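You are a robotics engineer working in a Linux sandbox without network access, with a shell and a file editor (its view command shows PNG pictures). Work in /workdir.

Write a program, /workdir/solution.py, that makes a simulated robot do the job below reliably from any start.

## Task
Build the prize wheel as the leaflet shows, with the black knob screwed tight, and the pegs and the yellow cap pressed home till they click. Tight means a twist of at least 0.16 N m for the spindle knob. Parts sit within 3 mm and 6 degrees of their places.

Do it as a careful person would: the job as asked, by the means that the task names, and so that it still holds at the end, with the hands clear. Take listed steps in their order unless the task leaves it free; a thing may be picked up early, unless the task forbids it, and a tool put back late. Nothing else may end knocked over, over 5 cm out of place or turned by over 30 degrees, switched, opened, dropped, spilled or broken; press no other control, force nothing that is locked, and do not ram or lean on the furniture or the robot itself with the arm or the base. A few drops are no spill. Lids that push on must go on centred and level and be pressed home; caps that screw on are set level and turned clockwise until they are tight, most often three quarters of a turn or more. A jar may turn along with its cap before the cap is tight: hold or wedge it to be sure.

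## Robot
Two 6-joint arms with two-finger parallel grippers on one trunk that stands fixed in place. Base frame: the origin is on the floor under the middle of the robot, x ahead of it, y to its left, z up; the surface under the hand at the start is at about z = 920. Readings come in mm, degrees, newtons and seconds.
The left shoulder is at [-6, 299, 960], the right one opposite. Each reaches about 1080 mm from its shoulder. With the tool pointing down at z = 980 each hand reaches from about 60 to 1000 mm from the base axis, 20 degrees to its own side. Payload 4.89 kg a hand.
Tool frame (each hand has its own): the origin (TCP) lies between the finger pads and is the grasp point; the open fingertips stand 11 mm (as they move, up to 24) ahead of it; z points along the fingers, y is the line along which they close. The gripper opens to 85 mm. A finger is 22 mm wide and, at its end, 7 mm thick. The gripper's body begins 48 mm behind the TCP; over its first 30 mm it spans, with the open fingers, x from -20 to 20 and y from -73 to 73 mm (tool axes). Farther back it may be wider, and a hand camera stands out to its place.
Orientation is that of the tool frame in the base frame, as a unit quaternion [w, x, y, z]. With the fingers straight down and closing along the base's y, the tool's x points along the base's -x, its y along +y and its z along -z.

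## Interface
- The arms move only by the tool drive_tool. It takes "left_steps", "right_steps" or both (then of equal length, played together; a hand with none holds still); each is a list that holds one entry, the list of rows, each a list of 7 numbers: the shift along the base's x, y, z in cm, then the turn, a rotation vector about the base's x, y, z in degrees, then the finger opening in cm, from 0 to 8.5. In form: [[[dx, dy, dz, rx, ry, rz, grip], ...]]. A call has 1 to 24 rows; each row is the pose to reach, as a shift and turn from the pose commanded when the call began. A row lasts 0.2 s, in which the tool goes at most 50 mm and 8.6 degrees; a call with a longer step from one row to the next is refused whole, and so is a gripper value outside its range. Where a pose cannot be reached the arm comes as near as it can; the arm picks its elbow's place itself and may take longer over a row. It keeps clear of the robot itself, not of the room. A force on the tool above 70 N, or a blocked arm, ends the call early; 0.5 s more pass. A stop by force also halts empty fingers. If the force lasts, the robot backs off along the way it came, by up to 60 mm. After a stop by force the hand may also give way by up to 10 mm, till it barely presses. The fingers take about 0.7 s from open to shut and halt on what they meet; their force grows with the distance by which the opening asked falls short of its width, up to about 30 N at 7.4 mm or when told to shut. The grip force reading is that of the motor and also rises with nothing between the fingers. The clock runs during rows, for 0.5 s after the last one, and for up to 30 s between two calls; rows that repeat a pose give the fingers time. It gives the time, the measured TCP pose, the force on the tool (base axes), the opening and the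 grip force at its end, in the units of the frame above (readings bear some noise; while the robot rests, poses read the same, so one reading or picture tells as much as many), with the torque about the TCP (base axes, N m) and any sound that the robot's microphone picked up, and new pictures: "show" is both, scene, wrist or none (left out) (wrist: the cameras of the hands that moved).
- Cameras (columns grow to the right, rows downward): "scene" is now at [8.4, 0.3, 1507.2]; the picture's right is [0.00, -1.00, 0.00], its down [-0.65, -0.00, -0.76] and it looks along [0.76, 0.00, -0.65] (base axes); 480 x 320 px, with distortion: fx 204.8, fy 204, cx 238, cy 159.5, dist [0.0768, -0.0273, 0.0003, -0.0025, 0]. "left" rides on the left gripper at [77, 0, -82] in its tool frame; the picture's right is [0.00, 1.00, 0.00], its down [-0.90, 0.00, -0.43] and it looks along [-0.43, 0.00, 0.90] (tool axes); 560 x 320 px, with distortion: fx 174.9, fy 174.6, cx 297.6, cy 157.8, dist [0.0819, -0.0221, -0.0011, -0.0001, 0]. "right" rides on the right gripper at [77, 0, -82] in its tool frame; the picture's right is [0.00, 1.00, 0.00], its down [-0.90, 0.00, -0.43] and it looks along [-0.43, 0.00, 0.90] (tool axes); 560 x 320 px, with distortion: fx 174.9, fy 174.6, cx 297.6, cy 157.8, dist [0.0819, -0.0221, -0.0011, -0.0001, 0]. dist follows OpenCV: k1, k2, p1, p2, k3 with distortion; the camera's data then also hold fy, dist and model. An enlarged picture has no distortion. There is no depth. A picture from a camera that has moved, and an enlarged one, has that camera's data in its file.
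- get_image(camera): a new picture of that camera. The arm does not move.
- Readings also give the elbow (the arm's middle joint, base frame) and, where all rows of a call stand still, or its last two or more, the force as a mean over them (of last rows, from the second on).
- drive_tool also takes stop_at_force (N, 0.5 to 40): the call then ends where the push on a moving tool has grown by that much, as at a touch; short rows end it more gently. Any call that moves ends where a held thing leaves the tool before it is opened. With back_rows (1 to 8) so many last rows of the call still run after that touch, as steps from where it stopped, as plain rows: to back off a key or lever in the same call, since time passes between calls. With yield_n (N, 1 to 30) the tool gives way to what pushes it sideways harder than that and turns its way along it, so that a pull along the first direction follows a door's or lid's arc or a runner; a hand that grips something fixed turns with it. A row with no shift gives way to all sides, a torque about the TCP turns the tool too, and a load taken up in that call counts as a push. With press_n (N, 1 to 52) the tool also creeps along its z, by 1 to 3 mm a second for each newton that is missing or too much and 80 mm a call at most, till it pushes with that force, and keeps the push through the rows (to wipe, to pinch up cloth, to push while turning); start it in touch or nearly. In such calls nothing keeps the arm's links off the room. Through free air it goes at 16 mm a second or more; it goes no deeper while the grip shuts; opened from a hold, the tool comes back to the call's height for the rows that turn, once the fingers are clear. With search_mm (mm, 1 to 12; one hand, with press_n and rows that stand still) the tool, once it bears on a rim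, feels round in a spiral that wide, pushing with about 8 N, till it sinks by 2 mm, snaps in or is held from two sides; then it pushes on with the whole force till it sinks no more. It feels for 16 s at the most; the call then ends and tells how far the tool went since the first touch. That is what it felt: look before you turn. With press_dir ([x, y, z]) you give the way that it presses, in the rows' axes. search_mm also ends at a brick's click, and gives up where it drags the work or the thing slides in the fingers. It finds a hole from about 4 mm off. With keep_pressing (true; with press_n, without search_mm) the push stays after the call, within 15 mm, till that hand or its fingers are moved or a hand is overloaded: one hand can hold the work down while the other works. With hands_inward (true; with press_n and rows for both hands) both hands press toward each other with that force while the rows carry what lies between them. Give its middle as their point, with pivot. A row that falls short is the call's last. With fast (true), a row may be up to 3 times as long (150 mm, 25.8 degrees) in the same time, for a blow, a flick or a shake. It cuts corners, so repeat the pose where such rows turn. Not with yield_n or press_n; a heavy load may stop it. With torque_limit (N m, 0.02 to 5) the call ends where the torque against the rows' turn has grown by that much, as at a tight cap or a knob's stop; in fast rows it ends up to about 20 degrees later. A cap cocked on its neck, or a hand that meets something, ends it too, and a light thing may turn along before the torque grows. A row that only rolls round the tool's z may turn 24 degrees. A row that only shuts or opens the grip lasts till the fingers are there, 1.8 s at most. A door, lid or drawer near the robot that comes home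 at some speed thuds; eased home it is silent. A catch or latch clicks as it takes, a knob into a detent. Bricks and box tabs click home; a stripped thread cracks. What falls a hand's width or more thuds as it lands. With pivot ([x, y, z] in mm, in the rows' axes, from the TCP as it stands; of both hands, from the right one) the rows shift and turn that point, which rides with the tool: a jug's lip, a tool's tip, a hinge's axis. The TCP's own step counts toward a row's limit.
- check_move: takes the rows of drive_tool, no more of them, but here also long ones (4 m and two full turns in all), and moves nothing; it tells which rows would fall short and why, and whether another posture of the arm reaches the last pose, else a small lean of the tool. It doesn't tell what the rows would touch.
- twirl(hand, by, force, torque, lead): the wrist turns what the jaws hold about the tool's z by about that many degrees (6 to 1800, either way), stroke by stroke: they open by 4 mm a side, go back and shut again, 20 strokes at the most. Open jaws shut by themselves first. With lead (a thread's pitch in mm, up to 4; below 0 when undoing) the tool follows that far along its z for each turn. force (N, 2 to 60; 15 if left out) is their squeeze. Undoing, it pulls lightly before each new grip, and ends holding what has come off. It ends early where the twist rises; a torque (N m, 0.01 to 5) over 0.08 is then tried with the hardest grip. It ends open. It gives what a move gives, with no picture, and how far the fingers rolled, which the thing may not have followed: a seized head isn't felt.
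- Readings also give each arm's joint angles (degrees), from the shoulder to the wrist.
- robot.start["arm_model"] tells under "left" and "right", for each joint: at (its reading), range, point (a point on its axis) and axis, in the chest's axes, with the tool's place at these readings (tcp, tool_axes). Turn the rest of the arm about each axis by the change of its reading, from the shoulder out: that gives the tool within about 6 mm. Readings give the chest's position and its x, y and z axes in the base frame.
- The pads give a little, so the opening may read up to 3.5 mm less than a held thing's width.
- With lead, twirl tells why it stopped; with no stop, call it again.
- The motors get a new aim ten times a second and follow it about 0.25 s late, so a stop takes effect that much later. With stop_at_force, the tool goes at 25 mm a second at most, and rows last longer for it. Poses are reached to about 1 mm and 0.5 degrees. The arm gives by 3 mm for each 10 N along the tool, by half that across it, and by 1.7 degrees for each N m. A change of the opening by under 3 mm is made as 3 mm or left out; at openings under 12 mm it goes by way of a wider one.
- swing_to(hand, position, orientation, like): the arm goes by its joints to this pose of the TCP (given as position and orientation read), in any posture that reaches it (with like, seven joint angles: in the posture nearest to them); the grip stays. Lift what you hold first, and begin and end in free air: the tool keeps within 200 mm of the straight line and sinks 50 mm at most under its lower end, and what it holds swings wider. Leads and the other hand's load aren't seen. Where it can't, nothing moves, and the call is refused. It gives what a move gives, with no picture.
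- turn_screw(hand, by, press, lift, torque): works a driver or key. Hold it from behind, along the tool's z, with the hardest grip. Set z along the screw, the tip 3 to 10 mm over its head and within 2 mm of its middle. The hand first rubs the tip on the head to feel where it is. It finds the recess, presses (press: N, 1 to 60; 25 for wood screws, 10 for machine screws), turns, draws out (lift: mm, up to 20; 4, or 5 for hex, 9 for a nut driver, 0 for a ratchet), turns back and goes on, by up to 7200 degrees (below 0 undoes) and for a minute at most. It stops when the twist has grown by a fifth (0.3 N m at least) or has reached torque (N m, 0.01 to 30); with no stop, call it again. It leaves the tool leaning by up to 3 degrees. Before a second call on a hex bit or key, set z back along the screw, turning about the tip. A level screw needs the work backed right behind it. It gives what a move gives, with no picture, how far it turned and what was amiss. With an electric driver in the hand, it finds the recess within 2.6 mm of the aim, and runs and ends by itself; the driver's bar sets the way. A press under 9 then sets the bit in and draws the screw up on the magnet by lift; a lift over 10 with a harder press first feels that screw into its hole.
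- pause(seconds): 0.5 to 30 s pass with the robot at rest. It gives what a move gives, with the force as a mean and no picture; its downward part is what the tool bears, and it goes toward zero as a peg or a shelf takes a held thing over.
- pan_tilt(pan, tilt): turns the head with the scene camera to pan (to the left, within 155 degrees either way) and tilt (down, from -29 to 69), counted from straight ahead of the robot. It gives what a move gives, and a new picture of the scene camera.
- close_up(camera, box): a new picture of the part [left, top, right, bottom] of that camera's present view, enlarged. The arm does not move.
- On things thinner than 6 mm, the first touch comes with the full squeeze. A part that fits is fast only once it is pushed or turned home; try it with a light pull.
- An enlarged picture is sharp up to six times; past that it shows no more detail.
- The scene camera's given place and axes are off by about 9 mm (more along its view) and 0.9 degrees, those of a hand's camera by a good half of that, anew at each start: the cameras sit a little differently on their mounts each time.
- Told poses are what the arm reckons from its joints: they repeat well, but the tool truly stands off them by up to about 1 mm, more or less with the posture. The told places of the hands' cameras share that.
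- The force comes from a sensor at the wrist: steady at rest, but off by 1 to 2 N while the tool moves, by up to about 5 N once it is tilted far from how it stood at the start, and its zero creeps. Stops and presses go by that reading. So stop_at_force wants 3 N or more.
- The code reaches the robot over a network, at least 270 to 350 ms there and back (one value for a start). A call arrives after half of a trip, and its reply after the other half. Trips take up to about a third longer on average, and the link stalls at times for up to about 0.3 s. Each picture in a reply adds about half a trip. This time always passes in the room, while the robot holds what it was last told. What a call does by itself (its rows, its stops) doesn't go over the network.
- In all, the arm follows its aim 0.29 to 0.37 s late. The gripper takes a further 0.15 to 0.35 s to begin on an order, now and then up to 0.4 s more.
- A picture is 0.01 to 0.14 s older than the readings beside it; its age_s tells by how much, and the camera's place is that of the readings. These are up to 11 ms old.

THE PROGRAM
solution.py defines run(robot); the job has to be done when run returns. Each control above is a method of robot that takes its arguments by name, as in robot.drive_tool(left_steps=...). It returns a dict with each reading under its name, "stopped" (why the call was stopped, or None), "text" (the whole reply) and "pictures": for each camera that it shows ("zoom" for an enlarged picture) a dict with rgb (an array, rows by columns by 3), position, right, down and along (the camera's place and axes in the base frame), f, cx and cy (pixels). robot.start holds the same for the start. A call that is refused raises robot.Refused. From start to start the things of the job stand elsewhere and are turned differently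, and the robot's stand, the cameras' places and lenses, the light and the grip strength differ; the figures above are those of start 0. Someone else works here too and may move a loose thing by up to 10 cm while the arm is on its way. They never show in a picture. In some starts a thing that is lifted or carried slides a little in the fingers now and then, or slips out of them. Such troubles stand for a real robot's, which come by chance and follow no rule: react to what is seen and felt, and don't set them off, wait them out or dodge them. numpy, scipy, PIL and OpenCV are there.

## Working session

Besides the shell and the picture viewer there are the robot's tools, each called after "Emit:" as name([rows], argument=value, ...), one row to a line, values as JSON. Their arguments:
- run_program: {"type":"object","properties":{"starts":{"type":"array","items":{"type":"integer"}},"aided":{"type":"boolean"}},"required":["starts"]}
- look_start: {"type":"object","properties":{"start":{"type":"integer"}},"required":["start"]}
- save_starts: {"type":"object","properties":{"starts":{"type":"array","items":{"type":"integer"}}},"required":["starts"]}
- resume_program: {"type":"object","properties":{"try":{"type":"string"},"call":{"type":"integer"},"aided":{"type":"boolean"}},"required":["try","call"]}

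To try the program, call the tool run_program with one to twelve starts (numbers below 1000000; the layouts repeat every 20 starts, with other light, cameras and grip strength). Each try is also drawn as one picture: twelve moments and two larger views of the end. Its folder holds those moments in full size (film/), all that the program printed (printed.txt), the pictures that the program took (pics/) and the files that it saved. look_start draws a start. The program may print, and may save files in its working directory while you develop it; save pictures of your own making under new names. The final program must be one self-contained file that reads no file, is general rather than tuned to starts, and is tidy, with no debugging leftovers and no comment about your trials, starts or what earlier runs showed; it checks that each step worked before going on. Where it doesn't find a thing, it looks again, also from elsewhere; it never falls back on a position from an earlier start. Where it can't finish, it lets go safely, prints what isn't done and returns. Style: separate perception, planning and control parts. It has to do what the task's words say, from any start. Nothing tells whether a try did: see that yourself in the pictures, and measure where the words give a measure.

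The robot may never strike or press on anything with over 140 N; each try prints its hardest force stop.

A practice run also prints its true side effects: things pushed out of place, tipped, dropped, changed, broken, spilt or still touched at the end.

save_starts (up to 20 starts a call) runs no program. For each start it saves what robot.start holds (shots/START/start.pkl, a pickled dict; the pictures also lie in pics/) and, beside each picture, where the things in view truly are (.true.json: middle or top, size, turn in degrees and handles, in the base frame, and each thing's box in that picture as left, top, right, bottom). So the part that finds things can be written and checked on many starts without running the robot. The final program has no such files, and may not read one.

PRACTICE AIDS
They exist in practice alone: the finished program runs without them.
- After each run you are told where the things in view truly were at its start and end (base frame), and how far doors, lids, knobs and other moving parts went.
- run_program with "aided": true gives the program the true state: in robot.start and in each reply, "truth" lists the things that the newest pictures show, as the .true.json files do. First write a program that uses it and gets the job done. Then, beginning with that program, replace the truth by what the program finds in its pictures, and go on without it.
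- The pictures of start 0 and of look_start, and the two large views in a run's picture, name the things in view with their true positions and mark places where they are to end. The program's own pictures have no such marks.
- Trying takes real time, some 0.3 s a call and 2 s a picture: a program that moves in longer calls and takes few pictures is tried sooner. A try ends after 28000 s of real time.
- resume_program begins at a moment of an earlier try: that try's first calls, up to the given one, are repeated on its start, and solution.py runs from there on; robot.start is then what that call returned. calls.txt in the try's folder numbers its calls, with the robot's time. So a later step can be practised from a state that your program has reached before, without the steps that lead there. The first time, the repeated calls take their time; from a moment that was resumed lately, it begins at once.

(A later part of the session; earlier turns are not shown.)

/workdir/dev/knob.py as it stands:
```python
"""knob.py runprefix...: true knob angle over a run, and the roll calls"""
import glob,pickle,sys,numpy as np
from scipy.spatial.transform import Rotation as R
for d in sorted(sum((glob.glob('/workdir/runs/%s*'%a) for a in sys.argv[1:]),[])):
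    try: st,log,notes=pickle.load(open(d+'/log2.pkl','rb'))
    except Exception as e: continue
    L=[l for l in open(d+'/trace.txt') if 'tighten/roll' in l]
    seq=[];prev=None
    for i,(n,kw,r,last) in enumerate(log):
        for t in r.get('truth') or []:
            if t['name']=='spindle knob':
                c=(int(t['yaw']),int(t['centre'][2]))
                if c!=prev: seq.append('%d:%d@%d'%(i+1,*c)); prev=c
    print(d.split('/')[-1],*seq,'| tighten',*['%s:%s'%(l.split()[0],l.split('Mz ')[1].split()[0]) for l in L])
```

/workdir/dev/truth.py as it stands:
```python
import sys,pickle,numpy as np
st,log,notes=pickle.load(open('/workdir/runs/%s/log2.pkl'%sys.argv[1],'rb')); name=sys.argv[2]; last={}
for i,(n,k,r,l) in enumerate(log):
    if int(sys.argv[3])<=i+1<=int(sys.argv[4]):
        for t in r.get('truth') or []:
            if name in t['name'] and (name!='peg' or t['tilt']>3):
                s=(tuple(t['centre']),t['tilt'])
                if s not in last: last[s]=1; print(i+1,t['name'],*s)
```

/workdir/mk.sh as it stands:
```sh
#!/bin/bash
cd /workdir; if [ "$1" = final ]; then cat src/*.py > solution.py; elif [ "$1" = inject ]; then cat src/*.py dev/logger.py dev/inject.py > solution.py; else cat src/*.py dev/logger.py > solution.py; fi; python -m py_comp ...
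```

```bash
cd /workdir/dev; python knob.py 028; python summ.py 028
```

```text
028_start121 1:-90@951 90:-90@952 91:-90@976 92:-75@1076 94:-75@1036 95:-76@1028 97:134@1028 101:-166@1027 105:-106@1025 109:-46@1024 113:13@1023 117:74@1022 121:134@1021 125:-69@1021 129:-74@1021 | tighten 129:0.31
028_start123 1:-90@951 87:-90@952 88:-90@975 89:-75@1077 91:-75@1036 92:-76@1028 94:133@1028 97:132@1028 98:-168@1027 99:-169@1027 102:-108@1025 106:-47@1024 110:12@1023 114:72@1022 118:134@1021 121:133@1021 122:-59@1021 126:-60@1021 128:-62@1021 129:-66@1021 130:-71@1021 | tighten 126:0.15 127:0.13 128:0.2 129:0.23 130:0.3
028_start127 1:-90@951 83:-90@952 84:-90@975 85:-75@1072 87:-75@1035 88:-76@1028 90:137@1028 94:-164@1027 97:-163@1027 98:-103@1025 102:-43@1024 106:17@1023 110:77@1022 114:137@1021 118:-58@1021 119:-57@1021 122:-62@1021 123:-66@1021 | tighten 122:0.19 123:0.26
028_start121 t 591.2 clicks 19 24 24 19 19 24 14 | Mz 0.31 | aims ????????????? | searches 0 | heard []
     wheel [593.0, 2.0, 986.0] tilt 0 post [695.0, 2.0, 992.0] tilt 0 arrow [676.0, 2.0, 1016.0] tilt 2 cap [695.0, 2.0, 1031.0] tilt 0
028_start123 t 625.0 clicks 30 19 24 24 30 19 19 | Mz 0.15 0.13 0.2 0.23 0.3 | aims ????????????? | searches 0 | heard []
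     wheel [593.0, 102.0, 986.0] tilt 0 post [695.0, 102.0, 992.0] tilt 0 arrow [676.0, 102.0, 1016.0] tilt 2 cap [695.0, 102.0, 1031.0] tilt 0
028_start127 t 646.0 clicks 30 24 24 24 19 24 14 | Mz 0.19 0.26 | aims ????????????? | searches 3 | heard []
     wheel [642.0, 53.0, 986.0] tilt 0 post [745.0, 53.0, 992.0] tilt 0 arrow [725.0, 53.0, 1016.0] tilt 2 cap [744.0, 53.0, 1031.0] tilt 0
```

View /workdir/runs/028_start127/film.png

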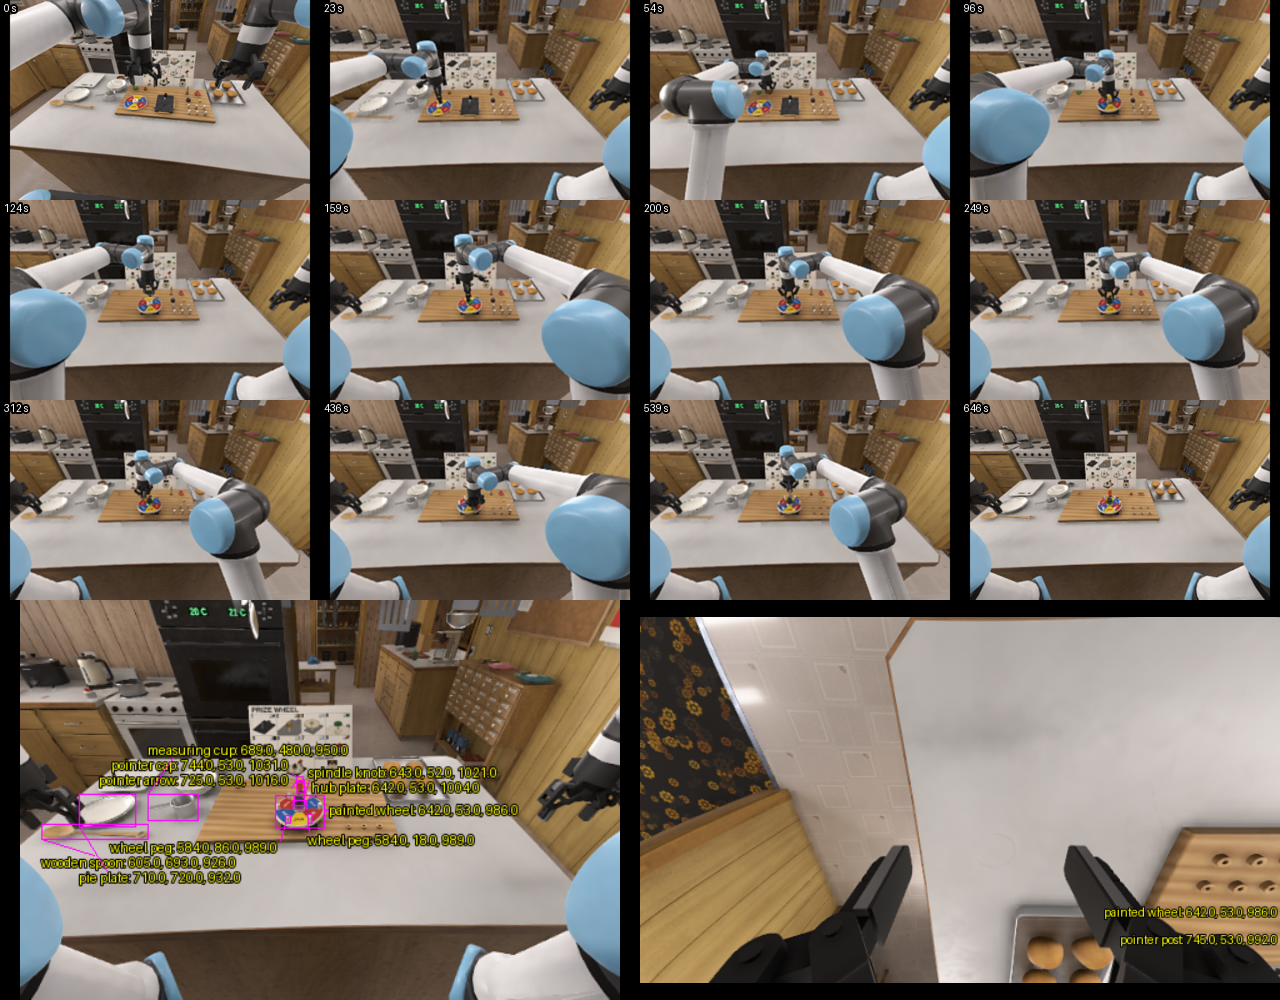

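```bash
cd /workdir; cp -r src dev/src_v028; cat dev/inject.py; ./mk.sh inject
```

```text
# ---- development trouble injection
_P=dict(peg=.15,default=.25,lift=.2,limit=2,noclick=0.08,slide=0.04)
_count=Counter()
_get=_Logged.__getattr__
def _inj(s,name):
    call=_get(s,name)
    if name!='drive_tool': return call
    def f(**k):
        if not hasattr(_Logged,'rng'): _Logged.rng=np.random.default_rng(int(s.start['pictures']['scene']['rgb'].astype(np.int64).sum()))
        who=[x.name for x in _tb.extract_stack()]; held=BUILDER.holding; key=next(a for a in k if 'steps' in a); rows=k[key][0]; n=len(BUILDER.world.built)
        if held and 'travel' in who and len(rows)>5 and _count[n]<_P['limit'] and s.rng.random()<_P.get(held.kind.name,_P['default'])*(0.3 if _count[n] else 1):
            _count[n]+=1; at=s.rng.integers(0,len(rows)-2); wide=min(BUILDER.held_width+12,85)/10
            call(**{key:[[r if i<at else r[:6]+[wide] for i,r in enumerate(rows[:min(at+5,len(rows)-1)])]]})
            r=dict(call(**{key:[[[0,0,0,0,0,0,0]]]})); r['stopped']='the held thing left the tool'
            s.say('### DROP',held.kind.name,at,len(rows)); return r
        if held and 'lift' in who and 'fetch' in who and len(rows)>3 and _count[n]<_P['limit'] and s.rng.random()<_P['lift']*(0.3 if _count[n] else 1):
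            _count[n]+=1; call(**k); call(**{key:[[[0,0,0,0,0,0,min(BUILDER.held_width+12,85)/10]]]})
            r=dict(call(**{key:[[[0,0,0,0,0,0,0]]]})); r['stopped']='the held thing left the tool'
            s.say('### DROP',held.kind.name,'lift'); return r
        return call(**k)
    return f
_Logged.__getattr__=_inj
_press=Arm.press
def _pr(self,force,**o):
    who=[x.name for x in _tb.extract_stack()]; n=len(BUILDER.world.built)
    if 'click_in' in who:
        if ('nc',n) not in _count: _count['nc',n]=int(LOG.rng.random()<_P['noclick'])
        if _count['nc',n] and force>14: LOG.say('### SOFT'); force=8
    return _press(self,force,**o)
Arm.press=_pr
_mh=Fetcher.measure_held
def _m(self,view):
    r=_mh(self,view)
    if 'aim' in [x.name for x in _tb.extract_stack()] and LOG.rng.random()<_P['slide']: LOG.say('### SLIDE'); return True
    return r
Fetcher.measure_held=_m
2510 solution.py
```

Emit:
run_program(starts=[48,52,53,54,55], aided=true)

```text
start 48: the program ran to its end; ended at 927 s after 404 calls; force stops 0; side effects: none; picture: runs/029_start48/film.png
truly, at the start (base frame, mm): brass bearing middle [778.0, 222.0, 950.0], turned -90.0 degrees; painted wheel middle [608.0, 257.0, 954.0], turned -90.0 degrees; hub plate middle [778.0, 302.0, 952.0], turned -90.0 degrees; pointer post middle [758.0, -108.0, 980.0], turned -90.0 degrees; pointer arrow middle [754.0, -188.0, 953.0], turned -90.0 degrees; wheel peg middle [543.0, -108.0, 956.0], turned -90.0 degrees; wheel peg middle [543.0, -158.0, 956.0], turned -90.0 degrees; wheel peg middle [543.0, -208.0, 956.0], turned -90.0 degrees; wheel peg middle [598.0, -108.0, 956.0], turned -90.0 degrees; wheel peg middle [598.0, -158.0, 956.0], turned -90.0 degrees;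 wheel peg middle [598.0, -208.0, 956.0], turned -90.0 degrees; spindle knob middle [673.0, -113.0, 951.0], turned -90.0 degrees; pointer cap middle [673.0, -193.0, 948.0], turned -90.0 degrees; dinner bun middle [790.0, -345.0, 942.0]; wheel plinth middle [622.0, 52.0, 980.0], turned -90.0 degrees; prize wheel board middle [668.0, 52.0, 939.0], turned -90.0 degrees
truly, at the end (base frame, mm): brass bearing middle [593.0, 52.0, 962.0], turned -121.0 degrees; painted wheel middle [593.0, 52.0, 986.0], turned -90.0 degrees; hub plate middle [593.0, 52.0, 1004.0], turned -129.0 degrees; pointer post middle [695.0, 52.0, 992.0], turned -90.0 degrees; pointer arrow middle [738.0, -147.0, 945.0], turned 79.0 degrees; wheel peg middle [594.0, 120.0, 989.0], turned -52.0 degrees; wheel peg middle [534.0, 18.0, 989.0], turned -45.0 degrees; wheel peg middle [651.0, 18.0, 989.0], turned -90.0 degrees; wheel peg middle [652.0, 86.0, 989.0], turned -68.0 degrees; wheel peg middle [535.0, 86.0, 989.0], turned -83.0 degrees; wheel peg middle [593.0, -16.0, 989.0], turned -61.0 degrees; spindle knob middle [593.0, 52.0, 1021.0], turned -84.0 degrees; pointer cap middle [673.0, -193.0, 948.0], turned -90.0 degrees; measuring cup middle [639.0, 480.0, 950.0], turned 110.0 degrees; wooden spoon middle [555.0, 693.0, 926.0], turned 86.0 degrees; pie plate middle [660.0, 720.0, 932.0], turned 90.0 degrees
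Stopped: the arrow is out of reach or hemmed in. Not done: arrow, cap.
t 927.4

start 52: the program ran to its end; ended at 918 s after 412 calls; force stops 0; side effects: none; picture: runs/029_start52/film.png
truly, at the start (base frame, mm): brass bearing middle [878.0, 222.0, 950.0], turned -90.0 degrees; painted wheel middle [708.0, 257.0, 954.0], turned -90.0 degrees; hub plate middle [878.0, 302.0, 952.0], turned -90.0 degrees; pointer post middle [858.0, -108.0, 980.0], turned -90.0 degrees; pointer arrow middle [854.0, -188.0, 953.0], turned -90.0 degrees; wheel peg middle [643.0, -108.0, 956.0], turned -90.0 degrees; wheel peg middle [643.0, -158.0, 956.0], turned -90.0 degrees; wheel peg middle [643.0, -208.0, 956.0], turned -90.0 degrees; wheel peg middle [698.0, -108.0, 956.0], turned -90.0 degrees; wheel peg middle [698.0, -158.0, 956.0], turned -90.0 degrees; wheel peg middle [698.0, -208.0, 956.0], turned -90.0 degrees; spindle knob middle [773.0, -113.0, 951.0], turned -90.0 degrees; pointer cap middle [773.0, -193.0, 948.0], turned -90.0 degrees; wheel plinth middle [722.0, 52.0, 980.0], turned -90.0 degrees
truly, at the end (base frame, mm): brass bearing middle [693.0, 52.0, 962.0], turned -106.0 degrees; painted wheel middle [692.0, 52.0, 986.0], turned -89.0 degrees; hub plate middle [692.0, 52.0, 1004.0], turned -161.0 degrees; pointer post middle [794.0, 52.0, 992.0], turned -90.0 degrees; pointer arrow middle [775.0, 52.0, 1017.0], turned -90.0 degrees; wheel peg middle [691.0, 120.0, 989.0], turned -60.0 degrees; wheel peg middle [634.0, 17.0, 989.0], turned -83.0 degrees; wheel peg middle [752.0, 19.0, 989.0], turned -74.0 degrees; wheel peg middle [750.0, 87.0, 989.0], turned -65.0 degrees; wheel peg middle [633.0, 85.0, 989.0],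 turned -89.0 degrees; wheel peg middle [693.0, -16.0, 989.0], turned -89.0 degrees; spindle knob middle [693.0, 52.0, 1021.0], turned -50.0 degrees; pointer cap middle [794.0, 52.0, 1031.0], turned -90.0 degrees; wooden spoon middle [655.0, 693.0, 926.0], turned 86.0 degrees; measuring cup middle [739.0, 480.0, 950.0], turned 110.0 degrees; pie plate middle [760.0, 720.0, 932.0], turned 90.0 degrees
The prize wheel is built.
t 918.2

start 53: the program ran to its end; ended at 1099 s after 479 calls; force stops 0; side effects: none; picture: runs/029_start53/film.png
truly, at the start (base frame, mm): brass bearing middle [878.0, 222.0, 950.0], turned -90.0 degrees; painted wheel middle [708.0, 257.0, 954.0], turned -90.0 degrees; hub plate middle [878.0, 302.0, 952.0], turned -90.0 degrees; pointer post middle [858.0, -108.0, 980.0], turned -90.0 degrees; pointer arrow middle [854.0, -188.0, 953.0], turned -90.0 degrees; wheel peg middle [643.0, -108.0, 956.0], turned -90.0 degrees; wheel peg middle [643.0, -158.0, 956.0], turned -90.0 degrees; wheel peg middle [643.0, -208.0, 956.0], turned -90.0 degrees; wheel peg middle [698.0, -108.0, 956.0], turned -90.0 degrees; wheel peg middle [698.0, -158.0, 956.0], turned -90.0 degrees; wheel peg middle [698.0, -208.0, 956.0], turned -90.0 degrees; spindle knob middle [773.0, -113.0, 951.0], turned -90.0 degrees; pointer cap middle [773.0, -193.0, 948.0], turned -90.0 degrees; wheel plinth middle [722.0, 52.0, 980.0], turned -90.0 degrees; prize wheel board middle [768.0, 52.0, 939.0], turned -90.0 degrees
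truly, at the end (base frame, mm): brass bearing middle [693.0, 52.0, 962.0], turned -106.0 degrees; painted wheel middle [693.0, 52.0, 986.0], turned -90.0 degrees; hub plate middle [693.0, 52.0, 1004.0], turned -114.0 degrees; pointer post middle [795.0, 52.0, 992.0], turned -90.0 degrees; pointer arrow middle [776.0, 52.0, 1017.0], turned -90.0 degrees; wheel peg middle [692.0, 120.0, 989.0], turned -60.0 degrees; wheel peg middle [634.0, 18.0, 989.0], turned -73.0 degrees; wheel peg middle [752.0, 18.0, 989.0], turned -86.0 degrees; wheel peg middle [751.0, 86.0, 989.0], turned -68.0 degrees; wheel peg middle [693.0, -16.0, 989.0], turned -60.0 degrees; spindle knob middle [693.0, 52.0, 1021.0], turned -75.0 degrees; pointer cap middle [795.0, 52.0, 1031.0], turned -89.0 degrees; wooden spoon middle [655.0, 693.0, 926.0], turned 86.0 degrees; measuring cup middle [739.0, 480.0, 950.0], turned 110.0 degrees; pie plate middle [760.0, 720.0, 932.0], turned 90.0 degrees
The prize wheel is built.
t 1098.8

start 54: the program ran to its end; ended at 879 s after 421 calls; force stops 0; side effects: none; picture: runs/029_start54/film.png
truly, at the start (base frame, mm): brass bearing middle [828.0, 322.0, 950.0], turned -90.0 degrees; painted wheel middle [658.0, 357.0, 954.0], turned -90.0 degrees; hub plate middle [828.0, 402.0, 952.0], turned -90.0 degrees; pointer post middle [808.0, -8.0, 980.0], turned -90.0 degrees; pointer arrow middle [804.0, -88.0, 953.0], turned -90.0 degrees; wheel peg middle [593.0, -8.0, 956.0], turned -90.0 degrees; wheel peg middle [593.0, -58.0, 956.0], turned -90.0 degrees; wheel peg middle [593.0, -108.0, 956.0], turned -90.0 degrees; wheel peg middle [648.0, -8.0, 956.0], turned -90.0 degrees; wheel peg middle [648.0, -58.0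, 956.0], turned -90.0 degrees; wheel peg middle [648.0, -108.0, 956.0], turned -90.0 degrees; spindle knob middle [723.0, -13.0, 951.0], turned -90.0 degrees; pointer cap middle [723.0, -93.0, 948.0], turned -90.0 degrees; wheel plinth middle [672.0, 152.0, 980.0], turned -90.0 degrees; prize wheel board middle [718.0, 152.0, 939.0], turned -90.0 degrees; measuring cup middle [689.0, 580.0, 950.0], turned 110.0 degrees
truly, at the end (base frame, mm): brass bearing middle [643.0, 152.0, 962.0], turned -109.0 degrees; painted wheel middle [643.0, 152.0, 986.0], turned -90.0 degrees; hub plate middle [643.0, 152.0, 1004.0], turned -119.0 degrees; pointer post middle [745.0, 152.0, 992.0], turned -91.0 degrees; pointer arrow middle [726.0, 152.0, 1016.0], turned -90.0 degrees; wheel peg middle [642.0, 220.0, 989.0], turned -62.0 degrees; wheel peg middle [584.0, 118.0, 989.0], turned -66.0 degrees; wheel peg middle [702.0, 118.0, 989.0], turned -74.0 degrees; wheel peg middle [701.0, 186.0, 989.0], turned -73.0 degrees; wheel peg middle [584.0, 186.0, 990.0], turned -74.0 degrees; wheel peg middle [643.0, 84.0, 989.0], turned -51.0 degrees; spindle knob middle [643.0, 152.0, 1021.0], turned -68.0 degrees; pointer cap middle [745.0, 152.0, 1031.0], turned -62.0 degrees; measuring cup middle [689.0, 580.0, 950.0], turned 110.0 degrees; wooden spoon middle [605.0, 793.0, 926.0], turned 86.0 degrees; pie plate middle [710.0, 820.0, 932.0], turned 90.0 degrees
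The prize wheel is built.
t 878.4

start 55: the program ran to its end; ended at 2051 s after 953 calls; force stops 0; side effects: none; picture: runs/029_start55/film.png
truly, at the start (base frame, mm): brass bearing middle [878.0, 272.0, 950.0], turned -90.0 degrees; painted wheel middle [708.0, 307.0, 954.0], turned -90.0 degrees; hub plate middle [878.0, 352.0, 952.0], turned -90.0 degrees; pointer post middle [858.0, -58.0, 980.0], turned -90.0 degrees; pointer arrow middle [854.0, -138.0, 953.0], turned -90.0 degrees; wheel peg middle [643.0, -58.0, 956.0], turned -90.0 degrees; wheel peg middle [643.0, -108.0, 956.0], turned -90.0 degrees; wheel peg middle [643.0, -158.0, 956.0], turned -90.0 degrees; wheel peg middle [698.0, -58.0, 956.0], turned -90.0 degrees; wheel peg middle [698.0, -108.0, 956.0], turned -90.0 degrees; wheel peg middle [698.0, -158.0, 956.0], turned -90.0 degrees; spindle knob middle [773.0, -63.0, 951.0], turned -90.0 degrees; pointer cap middle [773.0, -143.0, 948.0], turned -90.0 degrees
truly, at the end (base frame, mm): brass bearing middle [693.0, 102.0, 962.0], turned -107.0 degrees; painted wheel middle [693.0, 102.0, 986.0], turned -90.0 degrees; hub plate middle [693.0, 102.0, 1004.0], turned -106.0 degrees; pointer post middle [795.0, 102.0, 992.0], turned -90.0 degrees; pointer arrow middle [780.0, -45.0, 945.0], turned 120.0 degrees; wheel peg middle [693.0, 170.0, 989.0], turned -59.0 degrees; wheel peg middle [634.0, 68.0, 989.0], turned 90.0 degrees; wheel peg middle [752.0, 68.0, 990.0], turned -47.0 degrees; wheel peg middle [752.0, 136.0, 989.0], turned -76.0 degrees; wheel peg middle [634.0, 136.0, 989.0], turned -75.0 degrees; wheel peg middle [693.0, 34.0, 989.0], turned -53.0 degrees; spindle knob middle [693.0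, 102.0, 1021.0], turned -26.0 degrees; pointer cap middle [773.0, -143.0, 948.0], turned -90.0 degrees; measuring cup middle [739.0, 530.0, 950.0], turned 110.0 degrees; wooden spoon middle [655.0, 743.0, 926.0], turned 86.0 degrees; pie plate middle [760.0, 770.0, 932.0], turned 90.0 degrees
Stopped: the arrow won't stand. Not done: arrow, cap.
t 2051.2
```

```bash
cd /workdir/dev; python summ.py 029 | cut -c1-900; cat tr.sh; python truth.py 029_start48 "pointer arrow" 300 420; python truth.py 029_start55 "pointer arrow" 300 960 | cut -c1-1500
```

```text
029_start48 t 927.4 clicks 19 30 24 30 30 19 | Mz 0.18 0.23 0.29 | aims ??????????? | searches 0 | heard []
     159 DROP peg lift | 197 DROP peg lift | 234 SLIDE | 234 peg slid in fingers | 309 SLIDE | 309 post slid in fingers | 323 DROP post 4 12 | 358 DROP arrow 5 15 | 370 arrow is out of reach or hemmed in | 373 arrow is out of reach or hemmed in | 376 arrow is out of reach or hemmed in | 379 arrow is out of reach or hemmed in | 383 arrow is out of reach or hemmed in | 387 arrow is out of reach or hemmed in | 391 arrow is out of reach or hemmed in | 394 arrow is out of reach or hemmed in | 397 arrow is out of reach or hemmed in | 400 arrow is out of reach or hemmed in | 403 arrow is out of reach or hemmed in
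     wheel [593.0, 52.0, 986.0] tilt 0 post [695.0, 52.0, 992.0] tilt 0 arrow [738.0, -147.0, 945.0] tilt 180 cap [673.0, -193.0, 948.0] tilt 0
029_start52 t 918.2 clicks 19 30 19 19 24 32 24 | Mz 0.19 0.24 0.28 | aims ????????????? | searches 0 | heard []
     82 DROP hub plate 12 17 | 119 DROP knob lift | 243 peg slid in fingers | 246 DROP peg 6 20 | 330 SLIDE | 330 peg slid in fingers | 347 SOFT
     wheel [692.0, 52.0, 986.0] tilt 0 post [794.0, 52.0, 992.0] tilt 0 arrow [775.0, 52.0, 1017.0] tilt 2 cap [794.0, 52.0, 1031.0] tilt 0
029_start53 t 1098.8 clicks 24 24 30 19 24 24 19 | Mz 0.46 | aims ??????????????? | searches 6 | heard []
     60 DROP wheel 6 13 | 90 DROP wheel lift | 123 DROP hub plate lift | 245 DROP peg lift | 263 SLIDE | 263 peg slid in fingers | 277 DROP peg 2 14 | 382 post is not home | 452 DROP cap lift
     wheel [693.0, 52.0, 986.0] tilt 0 post [795.0, 52.0, 992.0] tilt 0 arrow [776.0, 52.0, 1017.0] tilt 2 cap [795.0, 52.0, 1031.0] tilt 0
029_start54 t 878.4 clicks 30 19 19 24 24 30 19 | Mz 0.2 0.25 | aims ????????????? | searches 1 | heard []
     45 DROP bearing 9 15 | 93 DROP hub plate lift | 196 DROP peg lift | 214 DROP peg lift | 250 DROP peg lift | 305 DROP peg lift | 379 DROP arrow lift
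     wheel [643.0, 152.0, 986.0] tilt 0 post [745.0, 152.0, 992.0] tilt 0 arrow [726.0, 152.0, 1016.0] tilt 2 cap [745.0, 152.0, 1031.0] tilt 0
029_start55 t 2051.2 clicks 24 19 24 24 24 30 | Mz 0.19 0.26 | aims ???????????? | searches 1 | heard []
     85 DROP knob 7 13 | 234 DROP peg 7 13 | 276 DROP peg lift | 313 DROP peg 11 16 | 364 DROP post 1 14 | 399 DROP arrow 11 15 | 460 arrow won't stand | 513 arrow won't stand | 523 DROP arrow lift | 584 arrow won't stand | 637 arrow won't stand | 690 arrow won't stand | 742 arrow won't stand | 795 arrow won't stand | 847 arrow won't stand | 900 arrow won't stand | 952 arrow won't stand
     wheel [693.0, 102.0, 986.0] tilt 0 post [795.0, 102.0, 992.0] tilt 0 arrow [780.0, -45.0, 945.0] tilt 0 cap [773.0, -143.0, 948.0] tilt 0
#!/bin/bash
# tr.sh run from to [width]
awk -v a=$2 -v b=$3 '$1>=a && $1<=b' /workdir/runs/$1/trace.txt | grep -v "fit inspect\|> gap" | sed -e 's/array//g; s/; the commanded pose.*got//; s/; the commanded pose is now the measured one//; s/ Mz [-0-9.]*\( w\)/\1/; s/ t [0-9.]* p / /; s/stop_at_force/saf/; s/  */ /g' | cut -c1-${4:-170}
300 pointer arrow (754.0, -188.0, 953.0) 0
356 pointer arrow (754.0, -188.0, 977.0) 0
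357 pointer arrow (738.0, -147.0, 945.0) 180
300 pointer arrow (854.0, -138.0, 953.0) 0
397 pointer arrow (854.0, -138.0, 976.0) 0
398 pointer arrow (848.0, 55.0, 945.0) 0
416 pointer arrow (848.0, 55.0, 967.0) 0
418 pointer arrow (781.0, -45.0, 959.0) 1
419 pointer arrow (781.0, -45.0, 945.0) 1
420 pointer arrow (781.0, -45.0, 945.0) 0
427 pointer arrow (782.0, -45.0, 945.0) 0
429 pointer arrow (782.0, -45.0, 968.0) 0
431 pointer arrow (781.0, -45.0, 960.0) 1
432 pointer arrow (781.0, -44.0, 946.0) 1
433 pointer arrow (781.0, -44.0, 945.0) 0
442 pointer arrow (781.0, -44.0, 969.0) 0
445 pointer arrow (781.0, -45.0, 946.0) 1
455 pointer arrow (781.0, -45.0, 969.0) 0
457 pointer arrow (781.0, -44.0, 959.0) 1
458 pointer arrow (781.0, -44.0, 945.0) 1
469 pointer arrow (781.0, -44.0, 968.0) 0
470 pointer arrow (781.0, -45.0, 959.0) 2
471 pointer arrow (780.0, -45.0, 946.0) 2
493 pointer arrow (781.0, -43.0, 945.0) 0
495 pointer arrow (781.0, -44.0, 967.0) 0
508 pointer arrow (780.0, -44.0, 967.0) 0
510 pointer arrow (781.0, -44.0, 960.0) 1
521 pointer arrow (781.0, -45.0, 967.0) 0
542 pointer arrow (780.0, -45.0, 960.0) 1
555 pointer arrow (780.0, -45.0, 959.0) 1
569 pointer arrow (780.0, -45.0, 945.0) 1
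570 pointer arrow (780.0, -45.0, 945.0) 0
577 pointer arrow (781.0, -47.0, 945.0) 0
579 pointer arrow (780.0, -46.0, 967.0) 0
617 pointer arrow (780.0, -44.0, 945.0) 0
619 pointer arrow (780.0, -45.0, 967.0) 0
621 pointer arrow (780.0, -44.0, 959.0) 1
630 pointer arrow (780.0, -43.0, 945.0) 0
633 pointer arrow (781.0, -44.0, 966.0) 0
671 pointer arrow (781.0, -45.0, 968.0) 0
735 pointer arrow (781.0, -46.0, 945.0) 0
763 pointer arrow (781.0, -46.0, 969.0) 0
766 pointer arrow (781.0, -45.0, 946.0) 2
803 pointer arrow (782.0, -45.0, 969.0) 0
816 pointer arrow (780.0, -45.0, 968.0) 0
845 pointer arrow (782.0, -45.0, 946.0) 1
846 pointer arrow (782.0, -44.0, 945.0) 0
855 pointer arrow (782.0, -45.0, 967.0) 0
871 pointer arrow (781.0, -45.0, 958.0) 1
```

```bash
cd /workdir; sed -n 1,135p src/55_plan.py; sed -n 150,322p src/55_plan.py
```

```text
PEEK_RISE = 70.0        # how far above its carrier a part is held for a look, at the most
LEAST_ROOM = 1.0
TIP_CLEARANCE = 1.0
TILTS = range(-60, 41, 10)      # at which the gripper's body stays off the ground


@lru_cache(maxsize=None)
def gripper_points(opening):
    """Points over the gripper's faces, in the tool frame."""
    clouds = []
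    for box in gripper_boxes(opening):
        spacing = 4 if box[2][1] > -20 else 8 if box[2][1] > -90 else 14
        ticks = [np.linspace(low, high, 2 + int((high - low) / spacing)) for low, high in box]
        points = np.stack(np.meshgrid(*ticks), -1).reshape(-1, 3)
        clouds.append(points[np.isclose(points[:, :, None], box).any((1, 2))])
    return np.vstack(clouds)


def room(hand, opening, bodies):
    """The least gap between the gripper and the bodies as it comes down to a pose, up to 10 mm."""
    points, least = hand.place(gripper_points(round(opening))), 10.0
    for shape, pose in bodies:
        low, high = pose.place(shape.hull).min(0) - 10, pose.place(shape.hull).max(0) + 10
        near = points[(points[:, :2] > low[:2]).all(1) & (points < high).all(1)]
        if len(near):
            least = min(least, shape.distance(pose.local(np.vstack([near, near + 20 * Z]))).min())
    return least


@dataclass
class Grip:
    """How a hand takes a part: turned by yaw, tilted, and shifted along its own x against it.

    A direct grip takes the part to its seat; any other only to a free spot, to set it right.
    """
    yaw: float
    tilt: float
    shift: float = 0.0
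    direct: bool = False
    endwise: bool = False       # whether it takes a lying part by its two ends
    side: str = ""
    gap: float = 7.0            # beside each finger as the hand comes down

    def width(self, kind):
        return kind.height if self.endwise else kind.width

    def opening(self, kind):
        return self.width(kind) + 2 * self.gap

    def rotation(self, thing):
        R = squared(thing).R
        if self.endwise:
            R = R @ turn(-90 * Y) @ turn(90 * Z)
        return R @ hand_rotation(self.yaw, self.tilt)

    def hand(self, thing, ground):
        kind, R, angle = thing.kind, self.rotation(thing), np.radians(self.tilt)
        reach_down = 11 * (abs(np.cos(angle)) + abs(np.sin(angle)))
        height = kind.tip + reach_down
        if thing.pose.lean > 45 and kind is not WHEEL:
            height = kind.height / 2 if self.endwise else max(kind.height / 2, 2 + reach_down)
        pads = pad_middle(self.width(kind)) - self.shift * X
        hand = Pose(thing.pose.place([kind.grip_x, 0, height]) - R @ pads, R)
        points = gripper_points(round(self.width(kind)))
        gaps = hand.place(points)[:, 2] - ground - np.where(points[:, 2] > -20, TIP_CLEARANCE, 8)
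        return hand.shifted(max(-gaps.min(), 0) * Z)


def squared(thing):
    """A part's pose, spun about its own axis as its shape allows so that its y lies level."""
    pose, step = thing.pose, thing.kind.flats or 1
    if pose.lean < 2 or thing.kind is ARROW:
        return pose
    spin = -heading(pose.R[2, :2] * [-1, 1])
    return pose @ Pose.upright(0 * Z, step * round(spin / step))


def bite(thing, hand, width):
    """The length (mm) of a part's spine that would lie well within the pads."""
    x, _, z = hand.local(thing.pose.place(thing.kind.spine)).T
    margin = 2.5 * np.linalg.norm(np.cross(thing.pose.R[:, 2], hand.R[:, 2]))
    depth = fingertip(width) - z
    return int(((np.abs(x) < 11) & (margin < depth) & (depth < 36)).sum())


def by_its_ends(held):
    return abs(held.R[1, 2]) > 0.7


def between_pads(kind, held):
    """A part's pose in the tool frame once the pads have centred and squared it."""
    axis, pads = held.R[:, 2], pad_middle(kind.width)
    held = held.turned(np.degrees(np.cross(axis, axis * (Y if by_its_ends(held) else X + Z))), pads)
    if kind.flats:
        held = held.turned(wrap(heading(held.R[1, [1, 0]] * [1, -1]), 90) * held.R[:, 2], held.p)
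    return held.shifted(-held.place(kind.height / 2 * Z)[1] * Y)


def look_rise(kind):
    """How far above its grip the hand looks at a part."""
    return max(45.0, kind.height - kind.tip + 20)


def strain(reach, hand, rise):
    """A cost for working at a pose and up to rise above it; infinite if it is out of reach."""
    down, up = reach.posture(hand), reach.posture(hand.shifted(rise * Z))
    spare = min(down.spare, up.spare)
    if spare < 12 or abs(down.roll) > reach.roll_limit or down.low < WRIST_FLOOR:
        return np.inf
    return (0.008 * abs(down.roll) + 0.05 * max(45 - spare, 0)
            + 0.05 * max(up.high - WRIST_CEILING, 0) + 0.004 * level_distance(hand.p, reach.base))


def crowding(hand, opening, bodies):
    gap = room(hand, opening, bodies)
    return np.inf if gap < LEAST_ROOM else 0.8 * max(6 - gap, 0)


def cheapest(options, extra, enough=np.inf):
    """Of (cost, option) pairs the one that costs least with extra(option), which is slow, added.

    enough: after how many feasible options to look no further.
    """
    best = (np.inf, None)
    for cost, option in sorted(options, key=lambda entry: entry[0]):
        if cost >= best[0] or enough <= 0:
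            break
        cost += extra(option)
        enough -= cost < np.inf
        best = min(best, (cost, option), key=lambda entry: entry[0])
    return best



def yaws(kind):
    return np.arange(0, 360, kind.flats or 15)


def direct_grips(thing):
    """Grips for a standing part, with their costs."""
    tilts = (0,) if thing.kind is KNOB else range(-30, 31, 10)
    return [(0.12 * abs(tilt), Grip(yaw, tilt, direct=True))
            for yaw, tilt in product(yaws(thing.kind), tilts) if thing.stands]


def from_above(thing, grips):
    """Those of the grips in which the hand comes from above, with their costs."""
    found = []
    for grip in grips:
        R = grip.rotation(thing)
        slant, steepness = np.degrees(np.arcsin(np.clip([abs(R[2, 1]), -R[2, 2]], -1, 1)))
        if slant < 25 and steepness > 28:
            off_plumb = np.array([90 - steepness, rest_tilt(grip.tilt)])
            askew = slant + abs(grip.shift) + grip.endwise * abs(wrap(grip.yaw, 180))
            found.append((0.2 * askew + off_plumb @ off_plumb / 900, grip))
    return found


def righting_grips(thing):
    """Grips for a part in any pose that let the hand stand it up, with their costs."""
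    return from_above(thing, [Grip(*way) for way in product(yaws(thing.kind), TILTS)])


def freeing_grips(thing):
    """Grips that at least let the hand lay a part elsewhere, with their costs."""
    ways = product(yaws(thing.kind), range(-140, 131, 10), (0, -7, 7, -20, 20))
    grips = [Grip(*way) for way in ways]
    if not thing.kind.period and abs(thing.pose.lean - 90) < 25:
        ways = product((0, 15, 165, 180, 195, 345), TILTS, (0, -5, 5, -9, 9))
        grips += [Grip(*way, endwise=True) for way in ways]
    return from_above(thing, grips)


def rest_tilt(tilt):
    """The hand's tilt as it puts down a part against which it is tilted by so much."""
    return tilt if TILTS[0] - 5 < tilt < TILTS[-1] + 5 else tilt - 90 * np.sign(tilt)


def access(thing, grip, reach, ground, bodies):
    """A cost for getting at a part with a grip; infinite if that can't be done."""
    kind, hand = thing.kind, grip.hand(thing, ground)
    length = bite(thing, hand, grip.width(kind))
    cost = strain(reach, hand, look_rise(kind) + 25) + 0.4 * max(8 - length, 0)
    if length < 4 or cost == np.inf:
        return np.inf
    return cost + crowding(hand, grip.opening(kind), bodies)


def plan_grip(world, step, thing, reaches, surcharge):
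    """The best grip for a part, or None. surcharge(grip) adds to a grip's cost."""
    kind, bodies, ground = thing.kind, world.obstacles(thing), world.ground(thing)
    seatings = {}

    def extra(grip):
        reach = reaches[grip.side]
        cost = access(thing, grip, reach, ground, bodies)
        if cost == np.inf or not grip.direct:
            return cost
        key = (grip.side, grip.tilt, grip.yaw if kind.period else 0)
        if key not in seatings:
            held = grip.hand(thing, ground).inverse() @ thing.pose
            seatings[key] = plan_spin(world, step, reach, held)[0]
        return cost + seatings[key]

    for ways in (direct_grips, righting_grips, freeing_grips):
        options = []
        for side, (cost, way), gap in product(reaches, ways(thing), (7.0, 3.5)):
            grip = replace(way, side=side, gap=gap)
            options.append((cost + 0.5 * (7 - gap) + surcharge(grip), grip))
        grip = cheapest(options, extra)[1]
        if grip:
            return grip
    return None


def free_spots(world, radius):
    """Spots on the board with room for a part of that radius, and the room to spare round it."""
    board, length, width = world.board
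    outlines = [cv2.convexHull(np.float32(pose.place(shape.hull)[:, :2]))
                for shape, pose in world.obstacles()]
    for x, y in product(*(np.arange(-half, half, 20) for half in (length / 2, width / 2))):
        spot = np.r_[board.place([x, y, 0])[:2], world.level]
        gaps = [-cv2.pointPolygonTest(outline, tuple(spot[:2]), True) for outline in outlines]
        spare = min(*gaps, -world.beyond_board(spot)) - radius
        if spare > 6:
            yield spot, spare


def plan_rest(world, reach, held, opening, near):
    """A hand pose that puts the held part on a free spot, or None.

    It stands the part up if the grip allows; else it lays it where it can be stood up next.
    """
    kind, axis = held.kind, held.pose.R[:, 2]
    tilt = 90 if by_its_ends(held.pose) else heading([-axis[2], -axis[0]])
    lying = rest_tilt(tilt) != tilt
    options, plinth, bodies = [], world.built[0].pose, world.obstacles()
    footprint = (kind.shape.hull - kind.middle)[:, :3 if lying else 2]
    spots = list(free_spots(world, np.linalg.norm(footprint, axis=1).max()))
    for yaw in range(0, 360, 30):
        R = hand_rotation(yaw, rest_tilt(tilt))
        foot = np.r_[(R @ held.centre)[:2], (held.points @ R.T)[:, 2].min()]
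        askew = (kind is WHEEL) * abs(wrap(heading(R @ held.pose.R[:, 0]) - plinth.yaw))
        for spot, spare in spots:
            way = level_distance(spot, near) + level_distance(spot, plinth.p)
            outward = R @ axis @ unit(spot - reach.base)
            cost = 0.008 * way + 0.1 * max(50 - spare, 0) + 3 * outward + 0.05 * askew
            options.append((cost, Pose(spot - foot, R)))

    def extra(hand):
        cost, thing = strain(reach, hand, 100), Thing(kind, hand @ held.pose)
        if cost < np.inf:
            cost += crowding(hand, opening, bodies)
        if cost < np.inf and lying:
            cost += cheapest(righting_grips(thing),
                             lambda grip: access(thing, grip, reach, world.level, bodies), 1)[0]
        return cost

    return cheapest(options, extra, enough=40)[1]


def route(reach, start, goal, ceiling, load):
    """Waypoints up, across and down that keep the load (tool frame) over the ceiling."""
    if level_distance(start.p, goal.p) < 8 and np.linalg.norm(turn_vector(goal.R @ start.R.T)) < 8:
        return [goal]
    turning = reach.between(Pose(goal.p, start.R), goal, 1.0)
    lowest = min((load @ pose.R.T)[:, 2].min() for pose in (start, *turning))
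    up, over = (reach.drawn_in(pose.shifted(max(ceiling - lowest - pose.p[2], 0) * Z))
                for pose in (start, goal))
    return [up, up, over, over, goal]


def vantage(reach, camera, target, distance, yaw=0.0, tilt=0.0, aim=(-0.2, 0.0)):
    """A hand pose from which its camera sees the target that far off, along aim (tool x, y)."""
    R = hand_rotation(reach.heading(Pose(target, DOWN)) + yaw, tilt)
    return reach.drawn_in(Pose(target - R @ (distance * unit(np.array([*aim, 1])) + camera.p), R))


def clearest_view(world, thing, camera, hands, skip=0):
    """Of some hand poses, one that has room and whose camera sees most of a part.

    skip: how many of the best to pass over.
    """
    def merit(hand):
        eye, points = (hand @ camera).p, thing.points[::4, None]
        rays = points + np.linspace(0.05, 1, 25)[:, None] * (eye - points)
        gaps = np.min([shape.distance(pose.local(rays)) for shape, pose in world.bodies(thing)], 0)
        return round((gaps.min(1) > -0.5).mean(), 1)

    def raised(hand):
        poses = (hand.shifted(rise * Z) for rise in range(0, 80, 10))
        return next((pose for pose in poses if room(pose, OPEN, world.obstacles()) > 8), None)

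    ranked = sorted(filter(None, map(raised, hands)), key=merit, reverse=True)
    return ranked[skip % len(ranked)] if ranked else hands[0].shifted(80 * Z)


def peek_rise(step, entry, camera):
    """How high over the entry the part is held so that it no longer hides it from the camera."""
    marks = 7 * np.array([X, -X, Y, -Y])
    for rise in np.arange(12, PEEK_RISE + 1, 4):
        spots = (marks - rise * Z) @ entry.R
        rays = spots[:, None] + np.linspace(0, 1, 80)[:, None] * (camera - spots)[:, None]
        if step.kind.shape.distance(rays).min() > 0.5:
            return rise
    return 25.0
```

```bash
cd /workdir/dev; ./tr.sh 029_start55 400 436 150 | grep -v "fit \|travel" | head -40; echo; ./tr.sh 029_start48 358 374 150 | grep -v "fit \|travel" | head -30; sed -n 175,215p ../src/30_find.py
```

```text
401 give_up_hold/let_go/set_opening r [781.7, 101.1, 1085.2] F [-0.1, -0.5, 0.4] w 10.9 
402 give_up_hold/let_go/lift_clear r [781.6, 101.2, 1089.2] F [-0.1, 0.3, -0.1] w 10.9 
402 !!! SETBACK the arrow has slipped out of the fingers
403 follow_up r [779.2, 99.1, 1137.2] F [0.0, 0.0, -0.3] w 10.9 
405 pic 94 right follow_up/inspect
406 pic 95 right follow_up
406 > fit_on_seat None
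408 pic 96 right follow_up/survey
408 > notice arrow(847,51,945)l0/0.74 cap(773,-143,948)l0/0.77
408 > plan_grip ('arrow', 'r y180 t30 s0 gap4 ')
410 pic 97 right fetch/approach
410 > notice arrow(847,51,945)l0/0.80 cap(773,-143,948)l0/0.77
411 pic 98 right fetch/approach/measure
411 > measure ('arrow', ([847.4, 52.1, 945.4]), 'lean', 0, -44)
411 > plan_grip ('arrow', 'r y180 t30 s0 gap4 ')
413 fetch/take/reach_for r [844.9, 38.1, 965.7] F [0.1, 0.4, 4.4] w 31.2 {'saf': 5.0} 
414 fetch/take/set_opening r [844.4, 38.0, 966.1] F [-2.9, 0.6, 5.9] w 24.0 
415 fetch/lift/unload r [844.5, 38.0, 966.1] F [-1.1, 0.1, 3.3] w 24.0 
416 fetch/lift r [844.4, 38.1, 988.6] F [-0.2, 0.2, 0.4] w 24.0 {'saf': 10.0} 
417 pic 99 right fetch/set_down
417 > measure_held False
417 > plan_rest (([766., -53., 966.]), ([ 0.45, 0.26, -0.86]))
419 fetch/set_down/lower r [766.1, -53.6, 966.2] F [-0.1, 0.1, 1.7] w 24.0 {'saf': 6.0} TOUCH 
420 set_down/let_go/set_opening r [766.1, -53.6, 966.2] F [-0.5, -0.1, 1.0] w 35.2 
421 set_down/let_go/lift_clear r [765.8, -53.9, 1088.7] F [0.0, -0.1, 0.2] w 35.2 
421 > plan_grip ('arrow', 'r y180 t0 s0 gap7 ')
423 pic 100 right fetch/approach
423 > notice arrow(779,-46,945)l0/1.00 cap(773,-143,948)l0/0.75
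424 pic 101 right fetch/approach/measure
424 > measure ('arrow', ([779.5, -46.4, 945.4]), 'lean', 0, 0)
424 > plan_grip ('arrow', 'r y180 t0 s0 gap7 ')
426 fetch/take/reach_for r [772.0, -50.6, 962.9] F [-1.3, 0.1, 4.4] w 38.1 {'saf': 5.0} 
427 fetch/take/set_opening r [772.1, -50.6, 963.8] F [-1.6, -0.2, 7.9] w 24.0 
428 fetch/lift/unload r [772.1, -50.6, 963.8] F [-0.4, -0.1, 3.0] w 24.0 
429 fetch/lift r [772.0, -50.8, 986.4] F [-0.4, 0.5, -0.2] w 24.0 {'saf': 10.0} 
430 pic 102 right fetch/set_down
430 > measure_held False
430 > plan_rest (([771., -50., 964.]), ([ 0.02, 0.01, -1. ]))
432 fetch/set_down/lower r [771.1, -49.8, 964.2] F [0.1, 0.1, 1.6] w 24.0 {'saf': 6.0} TOUCH 
433 set_down/let_go/set_opening r [771.0, -49.8, 964.3] F [0.1, 0.0, 1.0] w 35.2 

358 ### DROP arrow 5 15
360 give_up_hold/let_go/set_opening r [712.7, -28.6, 1080.2] F [-0.1, 0.1, -0.5] w 10.8 
361 give_up_hold/let_go/lift_clear r [712.7, -28.7, 1087.3] F [-0.7, -0.4, -0.1] w 10.8 
361 !!! SETBACK the arrow has slipped out of the fingers
362 follow_up r [712.9, -28.5, 1122.7] F [-0.1, -0.6, -1.0] w 10.8 
364 pic 87 right follow_up/inspect
365 pic 88 right follow_up
365 > fit_on_seat None
367 pic 89 right follow_up/survey
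367 > notice arrow(739,-148,945)l0/0.79 cap(672,-193,948)l0/0.75
367 > plan_grip ('arrow', None)
369 pic 90 right fetch/approach
369 > notice arrow(739,-147,945)l0/0.80 cap(673,-193,948)l0/0.80
370 pic 91 right fetch/approach/measure
370 > measure ('arrow', ([ 740.3, -147.8, 945.2]), 'lean', 0, -85)
370 > plan_grip ('arrow', None)
370 !!! SETBACK the arrow is out of reach or hemmed in
370 > plan_grip ('arrow', None)
372 pic 92 right fetch/approach
372 > notice arrow(740,-148,945)l0/0.70 cap(673,-193,948)l0/0.78
373 pic 93 right fetch/approach/measure
373 > measure ('arrow', ([ 740.2, -147.9, 945.2]), 'lean', 0, -6)
373 > plan_grip ('arrow', None)
373 !!! SETBACK the arrow is out of reach or hemmed in
373 > plan_grip ('arrow', None)
        return self.pose.place(self.kind.middle)

    @property
    def points(self):
        return self.pose.place(self.kind.shape.hull)

    @property
    def stands(self):
        return self.pose.lean < 3.5


def clearest(things):
    return max(filter(None, things), key=lambda thing: thing.score, default=None)


def overlap(view, pixels, shape, pose):
    """Intersection over union of a patch and a shape's silhouette."""
    mask = silhouette(view, [(shape, pose)])
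    common = int(mask[pixels[:, 1], pixels[:, 0]].sum())
    return common / (int(mask.sum()) + len(pixels) - common)


def likeliest(view, pixels, shape, poses, count):
    """The poses in which a shape covers a patch best."""
    overlaps = [overlap(view, pixels, shape, pose) for pose in poses]
    return [poses[k] for k in np.argsort(overlaps)[-count:] if overlaps[k] > 0.4]


def explain_standing(view, pixels, kind, level, blockers, in_holder=True):
    """The part of that kind, standing as it is laid out, which best explains a patch, or None."""
    middle = kind.middle + kind.height * (0.35 if kind is POST else 0.05) * Z
    centre = view.on_level(pixels.mean(0), level + kind.raised + middle[2])
    poses = [Pose.upright(centre, yaw) @ Pose(-middle)
             for yaw in np.arange(0, kind.period or 1, 10)]
    if kind is POST:    # its sides mirror the board, so that only its top shows as a patch
        if not 15 < len(pixels) / view.scale(poses[0].p) ** 2 < 600:
            return None
        shape, reach = kind.shape + kind.holder if in_holder else kind.shape, 9
    else:
        poses, shape, reach = likeliest(view, pixels, kind.shape, poses, 4), kind.shape, 3
    if not poses:
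```

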